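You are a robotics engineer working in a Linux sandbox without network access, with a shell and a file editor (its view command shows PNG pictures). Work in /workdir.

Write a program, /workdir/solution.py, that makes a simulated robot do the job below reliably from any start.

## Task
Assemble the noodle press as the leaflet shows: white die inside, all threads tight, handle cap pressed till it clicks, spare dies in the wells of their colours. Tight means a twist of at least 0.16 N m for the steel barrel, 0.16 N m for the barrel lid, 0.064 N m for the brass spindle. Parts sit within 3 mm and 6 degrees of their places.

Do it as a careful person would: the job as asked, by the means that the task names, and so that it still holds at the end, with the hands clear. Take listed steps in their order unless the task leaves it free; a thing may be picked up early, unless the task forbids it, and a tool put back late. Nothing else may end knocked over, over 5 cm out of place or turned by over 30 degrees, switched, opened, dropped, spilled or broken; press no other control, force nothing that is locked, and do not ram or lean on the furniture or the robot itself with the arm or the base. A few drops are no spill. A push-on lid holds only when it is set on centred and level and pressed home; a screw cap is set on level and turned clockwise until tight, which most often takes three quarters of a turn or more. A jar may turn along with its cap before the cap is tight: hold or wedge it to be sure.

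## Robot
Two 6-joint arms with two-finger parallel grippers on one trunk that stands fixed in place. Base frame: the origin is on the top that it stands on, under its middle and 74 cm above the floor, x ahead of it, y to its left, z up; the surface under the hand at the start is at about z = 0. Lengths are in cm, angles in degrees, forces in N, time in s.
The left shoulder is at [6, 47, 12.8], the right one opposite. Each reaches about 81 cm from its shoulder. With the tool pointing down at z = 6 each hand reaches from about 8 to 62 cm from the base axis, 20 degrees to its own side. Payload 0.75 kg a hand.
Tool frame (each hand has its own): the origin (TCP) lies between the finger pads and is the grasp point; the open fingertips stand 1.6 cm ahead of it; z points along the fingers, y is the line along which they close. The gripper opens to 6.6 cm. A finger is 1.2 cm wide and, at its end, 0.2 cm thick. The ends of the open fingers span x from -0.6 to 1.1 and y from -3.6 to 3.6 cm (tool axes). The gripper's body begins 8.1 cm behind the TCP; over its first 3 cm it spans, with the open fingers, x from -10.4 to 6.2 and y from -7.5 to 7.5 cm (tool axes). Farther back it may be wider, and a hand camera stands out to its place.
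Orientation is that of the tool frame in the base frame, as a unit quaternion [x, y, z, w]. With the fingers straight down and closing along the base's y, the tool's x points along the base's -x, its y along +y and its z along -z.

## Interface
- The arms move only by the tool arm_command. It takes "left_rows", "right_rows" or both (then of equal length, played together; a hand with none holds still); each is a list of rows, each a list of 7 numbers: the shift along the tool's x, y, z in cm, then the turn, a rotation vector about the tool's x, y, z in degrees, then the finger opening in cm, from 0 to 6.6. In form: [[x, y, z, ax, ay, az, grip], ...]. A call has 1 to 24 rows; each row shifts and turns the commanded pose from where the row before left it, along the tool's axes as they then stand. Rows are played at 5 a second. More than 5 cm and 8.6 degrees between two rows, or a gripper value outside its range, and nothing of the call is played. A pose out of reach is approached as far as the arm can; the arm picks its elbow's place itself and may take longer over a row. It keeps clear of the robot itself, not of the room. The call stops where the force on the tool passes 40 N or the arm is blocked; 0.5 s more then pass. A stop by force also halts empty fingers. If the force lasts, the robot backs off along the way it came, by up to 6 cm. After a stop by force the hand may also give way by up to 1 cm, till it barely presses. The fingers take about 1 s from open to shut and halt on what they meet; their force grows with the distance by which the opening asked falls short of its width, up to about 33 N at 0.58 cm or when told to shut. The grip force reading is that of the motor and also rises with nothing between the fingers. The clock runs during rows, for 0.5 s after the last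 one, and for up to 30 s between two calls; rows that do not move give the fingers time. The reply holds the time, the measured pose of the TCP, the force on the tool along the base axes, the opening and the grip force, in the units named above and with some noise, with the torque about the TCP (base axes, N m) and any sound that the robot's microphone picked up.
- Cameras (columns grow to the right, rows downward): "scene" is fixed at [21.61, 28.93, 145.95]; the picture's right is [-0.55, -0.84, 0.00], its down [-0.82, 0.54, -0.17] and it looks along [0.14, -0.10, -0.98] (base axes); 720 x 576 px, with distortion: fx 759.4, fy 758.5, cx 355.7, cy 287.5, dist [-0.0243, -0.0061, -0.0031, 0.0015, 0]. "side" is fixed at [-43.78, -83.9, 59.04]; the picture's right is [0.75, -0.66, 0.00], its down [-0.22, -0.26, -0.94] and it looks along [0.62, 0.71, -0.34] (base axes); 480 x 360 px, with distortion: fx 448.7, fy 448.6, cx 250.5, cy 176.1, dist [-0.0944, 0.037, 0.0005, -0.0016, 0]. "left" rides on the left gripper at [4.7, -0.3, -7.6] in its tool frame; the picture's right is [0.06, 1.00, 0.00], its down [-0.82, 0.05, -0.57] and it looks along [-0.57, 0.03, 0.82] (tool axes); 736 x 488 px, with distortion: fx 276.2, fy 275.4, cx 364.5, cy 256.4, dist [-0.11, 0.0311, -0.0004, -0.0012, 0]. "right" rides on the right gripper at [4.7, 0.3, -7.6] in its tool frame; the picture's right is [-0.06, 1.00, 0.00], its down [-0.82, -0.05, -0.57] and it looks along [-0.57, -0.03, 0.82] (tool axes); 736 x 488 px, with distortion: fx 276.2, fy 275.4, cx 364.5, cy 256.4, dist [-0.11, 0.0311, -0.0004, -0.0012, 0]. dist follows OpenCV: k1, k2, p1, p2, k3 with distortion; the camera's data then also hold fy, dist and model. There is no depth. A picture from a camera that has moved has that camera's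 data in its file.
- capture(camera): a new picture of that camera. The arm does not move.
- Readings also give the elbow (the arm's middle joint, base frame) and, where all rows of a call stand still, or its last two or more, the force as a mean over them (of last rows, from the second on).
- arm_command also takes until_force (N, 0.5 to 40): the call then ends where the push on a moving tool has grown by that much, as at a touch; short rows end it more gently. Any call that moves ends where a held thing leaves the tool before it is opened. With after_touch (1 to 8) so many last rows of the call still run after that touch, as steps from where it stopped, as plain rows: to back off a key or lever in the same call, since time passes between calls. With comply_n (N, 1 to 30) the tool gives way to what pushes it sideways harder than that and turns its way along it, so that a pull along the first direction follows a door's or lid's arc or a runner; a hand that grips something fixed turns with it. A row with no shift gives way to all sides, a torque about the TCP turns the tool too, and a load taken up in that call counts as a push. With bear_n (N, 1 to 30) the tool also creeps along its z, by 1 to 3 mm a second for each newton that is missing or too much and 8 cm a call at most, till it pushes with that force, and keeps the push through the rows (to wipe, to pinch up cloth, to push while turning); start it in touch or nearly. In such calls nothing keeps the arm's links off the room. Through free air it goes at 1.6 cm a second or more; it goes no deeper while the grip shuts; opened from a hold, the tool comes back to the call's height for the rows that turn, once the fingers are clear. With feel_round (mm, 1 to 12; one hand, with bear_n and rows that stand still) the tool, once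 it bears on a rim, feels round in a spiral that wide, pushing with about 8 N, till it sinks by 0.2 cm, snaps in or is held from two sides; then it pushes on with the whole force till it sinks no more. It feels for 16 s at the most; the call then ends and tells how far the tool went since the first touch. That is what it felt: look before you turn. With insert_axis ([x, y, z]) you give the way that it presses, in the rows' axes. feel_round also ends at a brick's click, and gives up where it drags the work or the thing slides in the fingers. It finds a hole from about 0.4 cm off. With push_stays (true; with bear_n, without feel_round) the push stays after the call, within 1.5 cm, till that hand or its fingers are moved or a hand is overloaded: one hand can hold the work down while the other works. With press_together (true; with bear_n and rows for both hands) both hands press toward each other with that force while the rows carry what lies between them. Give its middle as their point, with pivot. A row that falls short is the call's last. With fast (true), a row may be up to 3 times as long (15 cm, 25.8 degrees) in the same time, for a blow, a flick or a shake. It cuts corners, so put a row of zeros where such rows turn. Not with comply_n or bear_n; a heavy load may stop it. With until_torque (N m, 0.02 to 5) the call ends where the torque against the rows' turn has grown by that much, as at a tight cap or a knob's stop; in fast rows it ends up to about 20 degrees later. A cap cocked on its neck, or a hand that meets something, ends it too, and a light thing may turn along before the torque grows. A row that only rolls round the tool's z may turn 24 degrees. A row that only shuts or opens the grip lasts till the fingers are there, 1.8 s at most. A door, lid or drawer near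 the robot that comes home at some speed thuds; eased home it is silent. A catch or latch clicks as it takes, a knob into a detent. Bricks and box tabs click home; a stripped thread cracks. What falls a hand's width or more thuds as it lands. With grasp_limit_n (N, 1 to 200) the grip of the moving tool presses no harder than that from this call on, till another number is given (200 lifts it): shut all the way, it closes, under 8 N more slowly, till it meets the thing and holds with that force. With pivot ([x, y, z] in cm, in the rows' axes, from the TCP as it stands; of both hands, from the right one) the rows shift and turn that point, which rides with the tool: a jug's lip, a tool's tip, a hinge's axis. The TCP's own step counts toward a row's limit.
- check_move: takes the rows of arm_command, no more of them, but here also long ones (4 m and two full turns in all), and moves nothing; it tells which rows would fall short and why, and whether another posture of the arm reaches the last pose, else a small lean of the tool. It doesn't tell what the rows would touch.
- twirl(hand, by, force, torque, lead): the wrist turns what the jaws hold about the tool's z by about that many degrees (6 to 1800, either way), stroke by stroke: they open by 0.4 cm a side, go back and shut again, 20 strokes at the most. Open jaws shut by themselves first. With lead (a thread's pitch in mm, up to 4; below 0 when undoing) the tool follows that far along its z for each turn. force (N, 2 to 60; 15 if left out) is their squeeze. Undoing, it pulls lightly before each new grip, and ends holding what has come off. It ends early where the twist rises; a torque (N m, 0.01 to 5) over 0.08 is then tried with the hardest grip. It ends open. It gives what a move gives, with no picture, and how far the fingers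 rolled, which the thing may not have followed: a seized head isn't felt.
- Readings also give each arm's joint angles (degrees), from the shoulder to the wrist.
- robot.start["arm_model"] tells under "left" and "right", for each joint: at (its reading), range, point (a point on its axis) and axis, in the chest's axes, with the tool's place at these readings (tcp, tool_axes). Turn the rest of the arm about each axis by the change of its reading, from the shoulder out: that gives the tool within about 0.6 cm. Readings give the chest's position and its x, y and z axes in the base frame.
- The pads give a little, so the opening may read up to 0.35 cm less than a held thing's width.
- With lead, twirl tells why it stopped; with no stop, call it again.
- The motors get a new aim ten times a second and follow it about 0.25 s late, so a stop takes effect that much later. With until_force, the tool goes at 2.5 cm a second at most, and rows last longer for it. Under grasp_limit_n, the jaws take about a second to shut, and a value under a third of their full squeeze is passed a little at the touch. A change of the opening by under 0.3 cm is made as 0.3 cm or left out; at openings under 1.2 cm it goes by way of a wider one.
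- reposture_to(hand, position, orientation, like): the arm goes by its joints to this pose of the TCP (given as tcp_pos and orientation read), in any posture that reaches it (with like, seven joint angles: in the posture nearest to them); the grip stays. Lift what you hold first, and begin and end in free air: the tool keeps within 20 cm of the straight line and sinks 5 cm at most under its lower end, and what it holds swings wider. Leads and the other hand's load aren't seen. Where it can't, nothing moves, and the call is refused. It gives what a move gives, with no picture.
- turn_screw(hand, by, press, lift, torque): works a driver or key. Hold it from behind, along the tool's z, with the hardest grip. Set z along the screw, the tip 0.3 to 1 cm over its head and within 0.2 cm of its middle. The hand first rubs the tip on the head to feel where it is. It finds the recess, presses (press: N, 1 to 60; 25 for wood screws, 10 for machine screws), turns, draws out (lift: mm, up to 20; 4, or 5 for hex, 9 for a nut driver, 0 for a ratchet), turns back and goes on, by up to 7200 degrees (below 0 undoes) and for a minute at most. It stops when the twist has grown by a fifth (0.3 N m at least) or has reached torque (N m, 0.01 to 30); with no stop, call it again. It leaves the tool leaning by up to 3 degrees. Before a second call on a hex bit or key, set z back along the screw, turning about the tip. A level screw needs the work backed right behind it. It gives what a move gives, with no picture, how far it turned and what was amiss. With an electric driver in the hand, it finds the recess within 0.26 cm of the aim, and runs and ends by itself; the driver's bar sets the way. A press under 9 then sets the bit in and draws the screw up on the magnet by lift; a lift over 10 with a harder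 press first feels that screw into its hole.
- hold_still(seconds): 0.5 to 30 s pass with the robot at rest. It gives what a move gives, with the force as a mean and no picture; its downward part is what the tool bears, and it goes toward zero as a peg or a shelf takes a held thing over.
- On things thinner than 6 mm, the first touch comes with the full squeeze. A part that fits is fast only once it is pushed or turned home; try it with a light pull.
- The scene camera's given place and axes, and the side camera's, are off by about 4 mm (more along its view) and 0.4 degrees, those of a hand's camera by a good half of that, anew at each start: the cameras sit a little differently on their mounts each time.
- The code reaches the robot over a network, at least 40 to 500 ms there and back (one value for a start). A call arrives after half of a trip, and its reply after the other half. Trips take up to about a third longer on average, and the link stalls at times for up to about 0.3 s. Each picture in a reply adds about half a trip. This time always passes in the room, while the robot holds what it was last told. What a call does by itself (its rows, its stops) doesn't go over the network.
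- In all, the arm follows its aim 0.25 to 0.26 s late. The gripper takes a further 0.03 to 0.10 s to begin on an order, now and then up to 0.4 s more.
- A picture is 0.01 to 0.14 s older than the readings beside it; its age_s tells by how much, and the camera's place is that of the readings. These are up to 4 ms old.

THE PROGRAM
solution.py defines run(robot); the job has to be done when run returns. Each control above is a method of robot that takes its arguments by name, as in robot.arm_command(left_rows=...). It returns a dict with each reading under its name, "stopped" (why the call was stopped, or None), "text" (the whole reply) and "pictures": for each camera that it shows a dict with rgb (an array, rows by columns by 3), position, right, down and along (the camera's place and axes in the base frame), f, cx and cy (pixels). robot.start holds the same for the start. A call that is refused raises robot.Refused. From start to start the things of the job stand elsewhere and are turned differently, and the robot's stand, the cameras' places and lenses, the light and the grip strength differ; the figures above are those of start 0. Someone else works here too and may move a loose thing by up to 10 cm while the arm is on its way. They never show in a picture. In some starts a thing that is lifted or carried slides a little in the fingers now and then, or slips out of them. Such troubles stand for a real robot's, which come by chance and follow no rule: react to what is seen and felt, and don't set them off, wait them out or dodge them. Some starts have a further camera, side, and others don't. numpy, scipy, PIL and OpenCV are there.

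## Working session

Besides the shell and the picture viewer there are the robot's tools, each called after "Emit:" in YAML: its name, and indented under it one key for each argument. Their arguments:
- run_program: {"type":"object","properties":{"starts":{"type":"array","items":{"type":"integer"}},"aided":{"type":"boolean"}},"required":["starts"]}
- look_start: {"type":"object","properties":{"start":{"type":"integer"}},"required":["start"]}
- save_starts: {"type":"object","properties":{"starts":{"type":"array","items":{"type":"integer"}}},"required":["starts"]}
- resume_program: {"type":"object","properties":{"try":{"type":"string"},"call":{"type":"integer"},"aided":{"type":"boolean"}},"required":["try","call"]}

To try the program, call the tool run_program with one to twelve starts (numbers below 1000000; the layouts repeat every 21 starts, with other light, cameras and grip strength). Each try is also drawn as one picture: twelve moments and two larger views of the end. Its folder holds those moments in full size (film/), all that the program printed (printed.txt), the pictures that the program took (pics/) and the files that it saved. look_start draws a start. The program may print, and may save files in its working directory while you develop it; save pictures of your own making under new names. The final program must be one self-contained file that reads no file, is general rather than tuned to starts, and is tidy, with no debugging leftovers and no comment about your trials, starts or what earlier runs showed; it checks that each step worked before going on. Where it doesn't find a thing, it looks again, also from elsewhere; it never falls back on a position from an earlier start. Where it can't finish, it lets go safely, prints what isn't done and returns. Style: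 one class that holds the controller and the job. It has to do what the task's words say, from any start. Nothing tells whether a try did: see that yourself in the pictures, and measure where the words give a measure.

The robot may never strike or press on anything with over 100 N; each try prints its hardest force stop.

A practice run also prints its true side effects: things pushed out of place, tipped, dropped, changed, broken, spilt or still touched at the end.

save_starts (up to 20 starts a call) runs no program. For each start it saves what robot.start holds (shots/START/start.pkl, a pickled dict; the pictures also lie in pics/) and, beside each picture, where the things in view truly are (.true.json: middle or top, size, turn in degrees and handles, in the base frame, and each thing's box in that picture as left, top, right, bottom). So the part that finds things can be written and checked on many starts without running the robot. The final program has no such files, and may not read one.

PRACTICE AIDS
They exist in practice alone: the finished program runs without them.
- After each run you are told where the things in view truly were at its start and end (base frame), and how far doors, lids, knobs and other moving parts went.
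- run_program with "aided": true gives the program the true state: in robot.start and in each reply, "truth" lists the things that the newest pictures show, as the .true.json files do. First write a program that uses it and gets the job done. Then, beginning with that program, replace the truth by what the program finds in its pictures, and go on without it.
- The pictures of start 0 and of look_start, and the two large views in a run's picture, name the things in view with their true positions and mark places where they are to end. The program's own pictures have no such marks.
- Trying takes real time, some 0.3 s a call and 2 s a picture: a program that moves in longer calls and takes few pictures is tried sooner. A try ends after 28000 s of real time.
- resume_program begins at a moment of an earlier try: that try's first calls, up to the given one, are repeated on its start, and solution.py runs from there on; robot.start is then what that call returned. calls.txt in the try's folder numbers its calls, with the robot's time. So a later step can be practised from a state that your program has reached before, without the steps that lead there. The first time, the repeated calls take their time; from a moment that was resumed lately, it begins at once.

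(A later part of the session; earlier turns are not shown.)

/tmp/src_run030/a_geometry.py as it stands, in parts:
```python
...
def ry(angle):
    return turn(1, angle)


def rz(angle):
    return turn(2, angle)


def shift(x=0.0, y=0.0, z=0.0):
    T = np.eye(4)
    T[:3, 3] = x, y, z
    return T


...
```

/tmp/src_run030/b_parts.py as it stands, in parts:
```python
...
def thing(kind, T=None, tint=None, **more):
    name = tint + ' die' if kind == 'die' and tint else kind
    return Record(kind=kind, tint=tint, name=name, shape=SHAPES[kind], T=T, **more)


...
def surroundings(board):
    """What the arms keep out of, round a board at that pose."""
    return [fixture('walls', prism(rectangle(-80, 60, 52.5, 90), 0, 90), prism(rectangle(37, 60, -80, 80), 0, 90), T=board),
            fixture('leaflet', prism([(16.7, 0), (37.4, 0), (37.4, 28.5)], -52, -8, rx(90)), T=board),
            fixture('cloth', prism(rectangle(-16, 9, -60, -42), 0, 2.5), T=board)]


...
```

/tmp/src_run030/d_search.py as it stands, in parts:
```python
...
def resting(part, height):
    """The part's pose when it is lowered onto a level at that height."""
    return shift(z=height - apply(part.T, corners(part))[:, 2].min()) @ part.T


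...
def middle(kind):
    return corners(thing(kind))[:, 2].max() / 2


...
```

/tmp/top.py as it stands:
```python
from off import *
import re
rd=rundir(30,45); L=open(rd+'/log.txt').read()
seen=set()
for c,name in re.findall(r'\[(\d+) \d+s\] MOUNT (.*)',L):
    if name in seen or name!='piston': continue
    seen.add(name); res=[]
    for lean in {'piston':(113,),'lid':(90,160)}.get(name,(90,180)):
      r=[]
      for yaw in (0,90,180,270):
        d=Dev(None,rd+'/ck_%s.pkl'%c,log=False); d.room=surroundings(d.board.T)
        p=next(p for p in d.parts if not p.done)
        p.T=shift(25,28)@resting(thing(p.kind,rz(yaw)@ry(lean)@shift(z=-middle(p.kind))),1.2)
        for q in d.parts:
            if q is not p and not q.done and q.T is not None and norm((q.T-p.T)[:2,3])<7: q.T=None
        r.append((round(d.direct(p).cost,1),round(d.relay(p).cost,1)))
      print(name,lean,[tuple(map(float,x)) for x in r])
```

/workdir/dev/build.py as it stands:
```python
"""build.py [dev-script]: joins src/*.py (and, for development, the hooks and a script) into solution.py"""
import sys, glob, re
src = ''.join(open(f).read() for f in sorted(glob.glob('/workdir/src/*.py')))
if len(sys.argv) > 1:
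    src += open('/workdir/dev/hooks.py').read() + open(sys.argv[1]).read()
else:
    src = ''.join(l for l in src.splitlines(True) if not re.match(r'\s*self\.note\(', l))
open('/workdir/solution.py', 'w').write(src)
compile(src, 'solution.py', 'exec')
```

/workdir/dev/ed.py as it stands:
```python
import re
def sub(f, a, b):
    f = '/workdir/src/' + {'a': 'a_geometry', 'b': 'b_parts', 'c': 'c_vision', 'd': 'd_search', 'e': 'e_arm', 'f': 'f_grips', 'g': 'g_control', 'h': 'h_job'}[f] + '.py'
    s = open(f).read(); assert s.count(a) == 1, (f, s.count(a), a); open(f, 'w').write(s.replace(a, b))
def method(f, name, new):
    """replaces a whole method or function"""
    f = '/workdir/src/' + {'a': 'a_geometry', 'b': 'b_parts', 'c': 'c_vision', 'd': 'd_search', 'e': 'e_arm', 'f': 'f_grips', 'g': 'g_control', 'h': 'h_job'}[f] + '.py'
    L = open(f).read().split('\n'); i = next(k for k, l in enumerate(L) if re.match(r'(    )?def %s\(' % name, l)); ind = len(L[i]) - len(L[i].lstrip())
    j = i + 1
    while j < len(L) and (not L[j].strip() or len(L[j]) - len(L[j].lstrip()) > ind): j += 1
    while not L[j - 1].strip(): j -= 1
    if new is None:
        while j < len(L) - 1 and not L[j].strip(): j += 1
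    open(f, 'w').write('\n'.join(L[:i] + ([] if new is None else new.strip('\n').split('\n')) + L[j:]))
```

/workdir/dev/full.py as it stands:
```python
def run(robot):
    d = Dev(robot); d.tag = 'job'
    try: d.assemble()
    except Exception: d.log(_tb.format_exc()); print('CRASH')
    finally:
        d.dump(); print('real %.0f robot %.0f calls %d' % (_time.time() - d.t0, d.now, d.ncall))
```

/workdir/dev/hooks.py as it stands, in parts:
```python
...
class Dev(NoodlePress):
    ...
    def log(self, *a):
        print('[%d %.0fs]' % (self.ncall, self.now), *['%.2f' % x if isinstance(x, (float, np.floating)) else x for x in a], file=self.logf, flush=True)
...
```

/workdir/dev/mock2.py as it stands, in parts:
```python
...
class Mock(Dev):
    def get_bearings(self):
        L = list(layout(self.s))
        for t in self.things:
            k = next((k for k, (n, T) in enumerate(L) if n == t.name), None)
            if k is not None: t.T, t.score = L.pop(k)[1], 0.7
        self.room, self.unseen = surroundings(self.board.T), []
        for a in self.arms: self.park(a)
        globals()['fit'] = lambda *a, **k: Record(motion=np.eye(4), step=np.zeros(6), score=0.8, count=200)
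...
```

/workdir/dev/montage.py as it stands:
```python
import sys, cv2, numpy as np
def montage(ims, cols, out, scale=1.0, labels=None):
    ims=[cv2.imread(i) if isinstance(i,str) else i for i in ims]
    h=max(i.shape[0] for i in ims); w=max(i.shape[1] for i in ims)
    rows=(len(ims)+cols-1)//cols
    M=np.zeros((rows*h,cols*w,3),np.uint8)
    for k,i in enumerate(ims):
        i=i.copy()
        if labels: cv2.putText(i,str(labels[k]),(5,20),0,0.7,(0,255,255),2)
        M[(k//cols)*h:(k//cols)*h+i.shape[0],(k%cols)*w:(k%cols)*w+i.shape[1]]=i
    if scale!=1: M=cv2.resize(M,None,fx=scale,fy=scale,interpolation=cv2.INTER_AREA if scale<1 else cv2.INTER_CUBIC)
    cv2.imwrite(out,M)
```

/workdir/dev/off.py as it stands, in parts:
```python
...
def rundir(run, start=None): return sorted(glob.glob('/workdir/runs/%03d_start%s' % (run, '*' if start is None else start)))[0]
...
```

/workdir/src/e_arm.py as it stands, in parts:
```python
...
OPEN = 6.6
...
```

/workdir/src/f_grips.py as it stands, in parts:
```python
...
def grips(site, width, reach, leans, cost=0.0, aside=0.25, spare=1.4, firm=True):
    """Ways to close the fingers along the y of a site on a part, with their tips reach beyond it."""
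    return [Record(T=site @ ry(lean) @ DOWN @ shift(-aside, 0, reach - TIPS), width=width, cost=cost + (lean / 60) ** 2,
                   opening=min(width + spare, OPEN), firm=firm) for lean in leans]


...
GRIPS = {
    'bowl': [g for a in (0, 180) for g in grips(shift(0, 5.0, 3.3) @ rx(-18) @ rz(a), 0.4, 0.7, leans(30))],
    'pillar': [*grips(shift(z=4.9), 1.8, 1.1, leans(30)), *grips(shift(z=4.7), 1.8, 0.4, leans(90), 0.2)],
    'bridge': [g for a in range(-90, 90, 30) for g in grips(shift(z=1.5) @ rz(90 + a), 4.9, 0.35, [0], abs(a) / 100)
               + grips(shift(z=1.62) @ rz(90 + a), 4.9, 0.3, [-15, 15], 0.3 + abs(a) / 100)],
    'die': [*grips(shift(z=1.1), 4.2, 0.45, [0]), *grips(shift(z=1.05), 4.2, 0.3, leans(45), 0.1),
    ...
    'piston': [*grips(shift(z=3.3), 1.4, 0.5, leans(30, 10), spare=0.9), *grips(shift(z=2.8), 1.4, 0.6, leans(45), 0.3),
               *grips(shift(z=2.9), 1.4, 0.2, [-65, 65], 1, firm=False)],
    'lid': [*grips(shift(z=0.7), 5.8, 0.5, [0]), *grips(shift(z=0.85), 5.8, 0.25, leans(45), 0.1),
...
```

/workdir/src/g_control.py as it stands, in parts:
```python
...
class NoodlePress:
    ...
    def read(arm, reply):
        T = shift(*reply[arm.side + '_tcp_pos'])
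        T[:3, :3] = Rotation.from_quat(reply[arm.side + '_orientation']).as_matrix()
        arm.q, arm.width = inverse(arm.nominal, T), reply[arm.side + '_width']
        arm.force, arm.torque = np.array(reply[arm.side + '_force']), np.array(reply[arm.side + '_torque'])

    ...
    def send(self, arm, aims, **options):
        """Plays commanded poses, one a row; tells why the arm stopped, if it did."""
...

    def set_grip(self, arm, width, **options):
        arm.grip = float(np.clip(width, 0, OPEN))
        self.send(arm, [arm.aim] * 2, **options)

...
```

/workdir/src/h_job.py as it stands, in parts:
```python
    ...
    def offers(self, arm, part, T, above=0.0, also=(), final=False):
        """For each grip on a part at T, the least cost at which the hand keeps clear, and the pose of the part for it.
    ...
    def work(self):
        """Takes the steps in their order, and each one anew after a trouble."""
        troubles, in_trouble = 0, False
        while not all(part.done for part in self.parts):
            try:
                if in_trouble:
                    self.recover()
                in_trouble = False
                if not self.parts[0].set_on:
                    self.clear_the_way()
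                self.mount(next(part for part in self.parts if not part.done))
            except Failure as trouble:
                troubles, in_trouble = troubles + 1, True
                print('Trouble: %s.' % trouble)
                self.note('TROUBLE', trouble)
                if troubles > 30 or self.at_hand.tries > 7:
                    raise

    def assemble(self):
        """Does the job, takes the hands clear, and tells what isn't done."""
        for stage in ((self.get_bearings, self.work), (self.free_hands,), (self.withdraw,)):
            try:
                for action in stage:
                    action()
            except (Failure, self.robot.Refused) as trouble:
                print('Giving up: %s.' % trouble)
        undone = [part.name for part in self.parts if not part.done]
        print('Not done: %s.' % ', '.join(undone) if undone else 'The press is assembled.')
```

```bash
cd /workdir/dev; cat > /tmp/top3.py <<'E'
from off import *
import re
rd=rundir(30,45); L=open(rd+'/log.txt').read()
c=re.findall(r'\[(\d+) \d+s\] MOUNT piston',L)[0]
d=Dev(None,rd+'/ck_%s.pkl'%c,log=False); d.room=surroundings(d.board.T)
p=next(p for p in d.parts if not p.done)
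for q in d.parts:
    if q is not p and not q.done: q.T=None
for z,reach in ((2.9,0.2),(3.3,0.2),(2.4,0.2),(3.3,0.0)):
    GRIPS['piston']=grips(shift(z=z),1.4,reach,[-50,-58,-66,-74,50,58,66,74],0,firm=False,spare=1)
    rows=[]
    for yaw in (0,90,180,270):
        p.T=shift(25,28)@resting(thing(p.kind,rz(yaw)@ry(113)@shift(z=-middle(p.kind))),1.2)
        rows.append(d.offers(d.left,p,p.T)[0])
    p.T=shift(25,28,1.2)
    print(z,reach); print(np.array(rows+[d.offers(d.left,p,p.T,1)[0]]).round(1))
E
PYTHONPATH=.:$PYTHONPATH python3 /tmp/top3.py
```

```text
2.9 0.2
[[inf inf inf 1.2 inf 2.8 2.2 2. ]
 [inf inf inf 1.5 inf 2.2 1.8 1.6]
 [inf inf 1.6 1.5 2.7 2.1 1.7 1.5]
 [inf inf inf 1.2 inf 2.3 2.1 1.9]
 [1.3 1.9 2.6 inf 1.  1.9 inf inf]]
3.3 0.2
[[inf inf inf 1.2 inf 3.  2.6 2.3]
 [inf inf inf 1.6 inf 3.4 2.4 1.6]
 [inf inf 1.9 1.6 4.4 3.2 2.2 1.6]
 [inf inf inf 1.2 inf 2.7 2.5 2.2]
 [1.3 1.9 2.6 inf 1.  1.5 inf inf]]
2.4 0.2
[[inf inf 1.7 1.2 inf 2.3 2.  1.8]
 [inf inf 2.5 1.3 inf 2.  1.6 1.4]
 [inf inf 1.5 1.3 2.4 1.8 1.5 1.3]
 [inf inf 1.7 1.2 inf 2.1 1.9 1.7]
 [1.3 2.  inf inf 1.1 inf inf inf]]
3.3 0.0
[[inf inf inf 1.2 inf 2.8 2.2 2. ]
 [inf inf inf 1.5 inf 2.2 1.8 1.6]
 [inf inf 1.7 1.5 2.8 2.1 1.7 1.5]
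 [inf inf inf 1.2 inf 2.4 2.1 1.9]
 [1.3 1.9 2.5 inf 1.  1.5 inf inf]]
```

Emit:
run_program:
  starts: [0,5,12]
  aided: true

```text
start 0: the program ran to its end; ended at 234 s after 95 calls; force stops 0; side effects: none; picture: runs/031_start0/film.png
truly, at the start (base frame, cm): noodle bowl middle [41.9, 27.8, 3.3], turned 162.0 degrees; steel pillar middle [33.2, 44.9, 4.7], turned 77.0 degrees; steel pillar middle [32.5, 50.2, 3.5], turned 60.0 degrees; press bridge middle [40.4, 47.0, 2.0], turned -100.0 degrees; white noodle die middle [14.3, 25.5, 0.8], turned -96.0 degrees; red noodle die middle [29.1, -27.7, 2.0], turned -178.0 degrees; green noodle die middle [25.7, 11.8, 2.0], turned 112.0 degrees; yellow noodle die middle [39.5, -24.6, 2.0], turned -168.0 degrees; orange piston middle [15.6, 32.0, 2.5], turned 9.0 degrees; cross handle middle [53.0, -17.9, 1.4], turned -34.0 degrees; steel barrel middle [27.7, 26.4, 4.1], turned -93.0 degrees; barrel lid middle [22.6, 0.7, 2.4], turned -26.0 degrees; brass spindle middle [53.0, 8.9, 1.4], turned -8.0 degrees; handle cap middle [30.3, -12.1, 2.0], turned 123.0 degrees; noodle press leaflet middle [61.9, 38.8, 13.3], turned -90.0 degrees; press foot middle [39.1, 8.8, 2.6], turned -90.0 degrees
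truly, at the end (base frame, cm): noodle bowl middle [41.9, 27.8, 3.3], turned 162.0 degrees; steel pillar middle [33.2, 44.9, 4.7], turned 77.0 degrees; steel pillar middle [32.5, 50.2, 3.5], turned 60.0 degrees; press bridge middle [40.4, 47.0, 2.0], turned -100.0 degrees; white noodle die middle [14.3, 25.5, 0.8], turned -96.0 degrees; red noodle die middle [29.1, -27.7, 2.0], turned -178.0 degrees; green noodle die middle [25.7, 11.8, 2.0], turned 112.0 degrees; yellow noodle die middle [39.5, -24.6, 2.0], turned -168.0 degrees; orange piston middle [15.6, 32.0, 2.5], turned 9.0 degrees; cross handle middle [53.0, -17.9, 1.4], turned -34.0 degrees; steel barrel middle [27.7, 26.4, 4.1], turned -93.0 degrees; barrel lid middle [22.6, 0.7, 2.4], turned -26.0 degrees; brass spindle middle [53.0, 8.9, 1.4], turned -8.0 degrees; handle cap middle [30.3, -12.1, 2.0], turned 123.0 degrees; yellow t-shirt middle [31.6, -41.2, 1.2], its own corners (two of the hem, then the upper outer ends) [[19.1, -34.1, 0.2], [20.4, -33.8, 1.2], [29.2, -42.2, 1.6], [29.7, -43.8, 0.5]], the middle of its top edge [21.8, -48.3, 0.9], 25% lying open; noodle press leaflet middle [61.9, 38.8, 13.3], turned -90.0 degrees
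foot [41.75  8.81  1.2  -0.    0.    0.08] board [34.27  8.7  -0.   -0.    0.    0.07] missing []

start 5: the program ran to its end; ended at 260 s after 95 calls; force stops 0; side effects: none; picture: runs/031_start5/film.png
truly, at the start (base frame, cm): noodle bowl middle [43.5, 23.3, 3.3], turned -90.0 degrees; steel pillar middle [35.0, 22.2, 4.7], turned -114.0 degrees; steel pillar middle [35.4, 43.3, 3.5], turned 24.0 degrees; press bridge middle [40.5, 35.8, 2.1], turned 0.0 degrees; white noodle die middle [16.9, 34.2, 1.7], turned 49.0 degrees; red noodle die middle [18.4, -12.2, 2.0], turned 36.0 degrees; green noodle die middle [27.5, -10.8, 2.0], turned 78.0 degrees; yellow noodle die middle [35.0, -10.8, 2.0], turned -175.0 degrees; orange piston middle [25.9, 26.3, 3.1], turned -177.0 degrees; cross handle middle [28.9, -21.3, 1.8], turned 86.0 degrees; steel barrel middle [13.7, 19.6, 2.9], turned -49.0 degrees; barrel lid middle [46.9, -15.5, 2.4], turned -146.0 degrees; brass spindle middle [47.2, -29.9, 2.5], turned 48.0 degrees; handle cap middle [39.8, -35.1, 0.8], turned 55.0 degrees; press foot middle [39.1, 3.8, 2.6], turned -90.0 degrees; pastry board middle [34.5, 3.8, 1.7], turned -90.0 degrees
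truly, at the end (base frame, cm): noodle bowl middle [43.5, 23.3, 3.3], turned -90.0 degrees; steel pillar middle [35.0, 22.2, 4.7], turned -114.0 degrees; steel pillar middle [35.4, 43.3, 3.5], turned 24.0 degrees; press bridge middle [40.5, 35.8, 2.1], turned 0.0 degrees; white noodle die middle [16.9, 34.2, 1.7], turned 49.0 degrees; red noodle die middle [18.4, -12.2, 2.0], turned 36.0 degrees; green noodle die middle [27.5, -10.8, 2.0], turned 78.0 degrees; yellow noodle die middle [35.0, -10.8, 2.0], turned -175.0 degrees; orange piston middle [25.9, 26.3, 3.1], turned -177.0 degrees; cross handle middle [28.9, -21.3, 1.8], turned 86.0 degrees; steel barrel middle [13.7, 19.6, 2.9], turned -49.0 degrees; barrel lid middle [46.9, -15.5, 2.4], turned -146.0 degrees; brass spindle middle [47.2, -29.9, 2.5], turned 48.0 degrees; handle cap middle [39.8, -35.1, 0.8], turned 55.0 degrees; yellow t-shirt middle [31.6, -46.1, 1.2], its own corners (two of the hem, then the upper outer ends) [[19.1, -39.1, 0.2], [20.4, -38.7, 1.2], [29.2, -47.2, 1.6], [29.7, -48.8, 0.5]], the middle of its top edge [21.9, -53.3, 0.9], 25% lying open; noodle press leaflet middle [61.9, 33.8, 13.3], turned -90.0 degrees
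foot [41.77  3.44  1.2   0.   -0.   -0.37] board [34.33  3.42 -0.    0.    0.   -0.43] missing []

start 12: the program ran to its end; ended at 262 s after 101 calls; force stops 0; side effects: none; picture: runs/031_start12/film.png
truly, at the start (base frame, cm): noodle bowl middle [43.5, 28.3, 3.3], turned -90.0 degrees; steel pillar middle [39.8, 49.6, 0.9], turned 177.0 degrees; steel pillar middle [31.5, 33.5, 4.7], turned -118.0 degrees; press bridge middle [40.5, 40.8, 2.1], turned 0.0 degrees; white noodle die middle [15.5, 30.0, 1.4], turned 90.0 degrees; red noodle die middle [23.5, 1.9, 2.0], turned -4.0 degrees; green noodle die middle [29.2, -21.4, 2.0], turned -15.0 degrees; yellow noodle die middle [31.0, -28.9, 1.7], turned 82.0 degrees; orange piston middle [16.2, 36.6, 2.6], turned 52.0 degrees; cross handle middle [44.3, -27.3, 1.8], turned 40.0 degrees; steel barrel middle [24.6, 34.0, 4.1], turned 2.0 degrees; barrel lid middle [50.3, -11.1, 2.4], turned -113.0 degrees; brass spindle middle [20.1, -5.0, 2.5], turned -18.0 degrees; handle cap middle [36.2, -5.3, 2.0], turned 171.0 degrees; press foot middle [39.1, 8.8, 2.6], turned -90.0 degrees; pastry board middle [34.5, 8.8, 1.7], turned -90.0 degrees
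truly, at the end (base frame, cm): noodle bowl middle [43.5, 28.3, 3.3], turned -90.0 degrees; steel pillar middle [39.8, 49.6, 0.9], turned 177.0 degrees; steel pillar middle [31.5, 33.5, 4.7], turned -118.0 degrees; press bridge middle [40.5, 40.8, 2.1], turned 0.0 degrees; white noodle die middle [15.5, 30.0, 1.4], turned 90.0 degrees; red noodle die middle [23.5, 1.9, 2.0], turned -4.0 degrees; green noodle die middle [29.2, -21.4, 2.0], turned -15.0 degrees; yellow noodle die middle [31.0, -28.9, 1.7], turned 82.0 degrees; orange piston middle [16.2, 36.6, 2.6], turned 52.0 degrees; cross handle middle [44.3, -27.3, 1.8], turned 40.0 degrees; steel barrel middle [24.6, 34.0, 4.1], turned 2.0 degrees; barrel lid middle [50.3, -11.1, 2.4], turned -113.0 degrees; brass spindle middle [20.1, -5.0, 2.5], turned -18.0 degrees; handle cap middle [36.2, -5.3, 2.0], turned 171.0 degrees; yellow t-shirt middle [31.6, -41.1, 1.2], its own corners (two of the hem, then the upper outer ends) [[19.1, -34.1, 0.2], [20.4, -33.7, 1.2], [29.2, -42.2, 1.6], [29.7, -43.8, 0.5]], the middle of its top edge [21.9, -48.3, 0.9], 25% lying open; noodle press leaflet middle [61.9, 38.8, 13.3], turned -90.0 degrees
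foot [41.95  8.81  1.2  -0.    0.   -0.4 ] board [34.44  8.8  -0.   -0.    0.   -0.4 ] missing []
```

```bash
cd /workdir/dev; cat > /tmp/x.py <<'E'
from ed import *
sub('f',"[-65, 65], 1, firm=False","[-66, 58], 1, firm=False")
sub('h','''        troubles, in_trouble = 0, False
        while not all''','''        self.get_bearings()
        troubles, in_trouble = 0, False
        while not all''')
sub('h','''        """Does the job, takes the hands clear, and tells what isn't done."""
        for stage in ((self.get_bearings, self.work), (self.free_hands,), (self.withdraw,)):
            try:
                for action in stage:
                    action()
            except (Failure, self.robot.Refused) as trouble:
''','''        """Does the job, takes the hands clear whatever has gone wrong, and tells what isn't done."""
        for stage in (self.work, self.free_hands, self.withdraw):
            try:
                stage()
            except Exception as trouble:
''')
sub('g','''    def set_grip(self, arm, width, **options):
        arm.grip = float(np.clip(width, 0, OPEN))
        self.send(arm, [arm.aim] * 2, **options)''','''    def set_grip(self, arm, width):
        arm.grip = float(np.clip(width, 0, OPEN))
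        self.send(arm, [arm.aim] * 2)''')
E
PYTHONPATH=.:$PYTHONPATH python3 /tmp/x.py; PYTHONPATH=.:$PYTHONPATH python3 /tmp/top.py; grep -n "set_grip(.*=" ../src/*.py; timeout 400 python3 mock2.py 1 7 12 2>&1 | tail -6; cd ..; python3 dev/build.py dev/full.py; python3 -c "print([s%21 for s in (1020,2050,3059,4068,5077,6086,7095,8104,9113,10130,11138,12146)])"
```

```text
piston 113 [(inf, 3.0), (inf, 2.8), (inf, 2.7), (inf, inf)]
The press is assembled.
1 cpu 47 robot 1400 calls 566
The press is assembled.
7 cpu 47 robot 1559 calls 655
The press is assembled.
12 cpu 57 robot 1405 calls 574
[12, 13, 14, 15, 16, 17, 18, 19, 20, 8, 8, 8]
```

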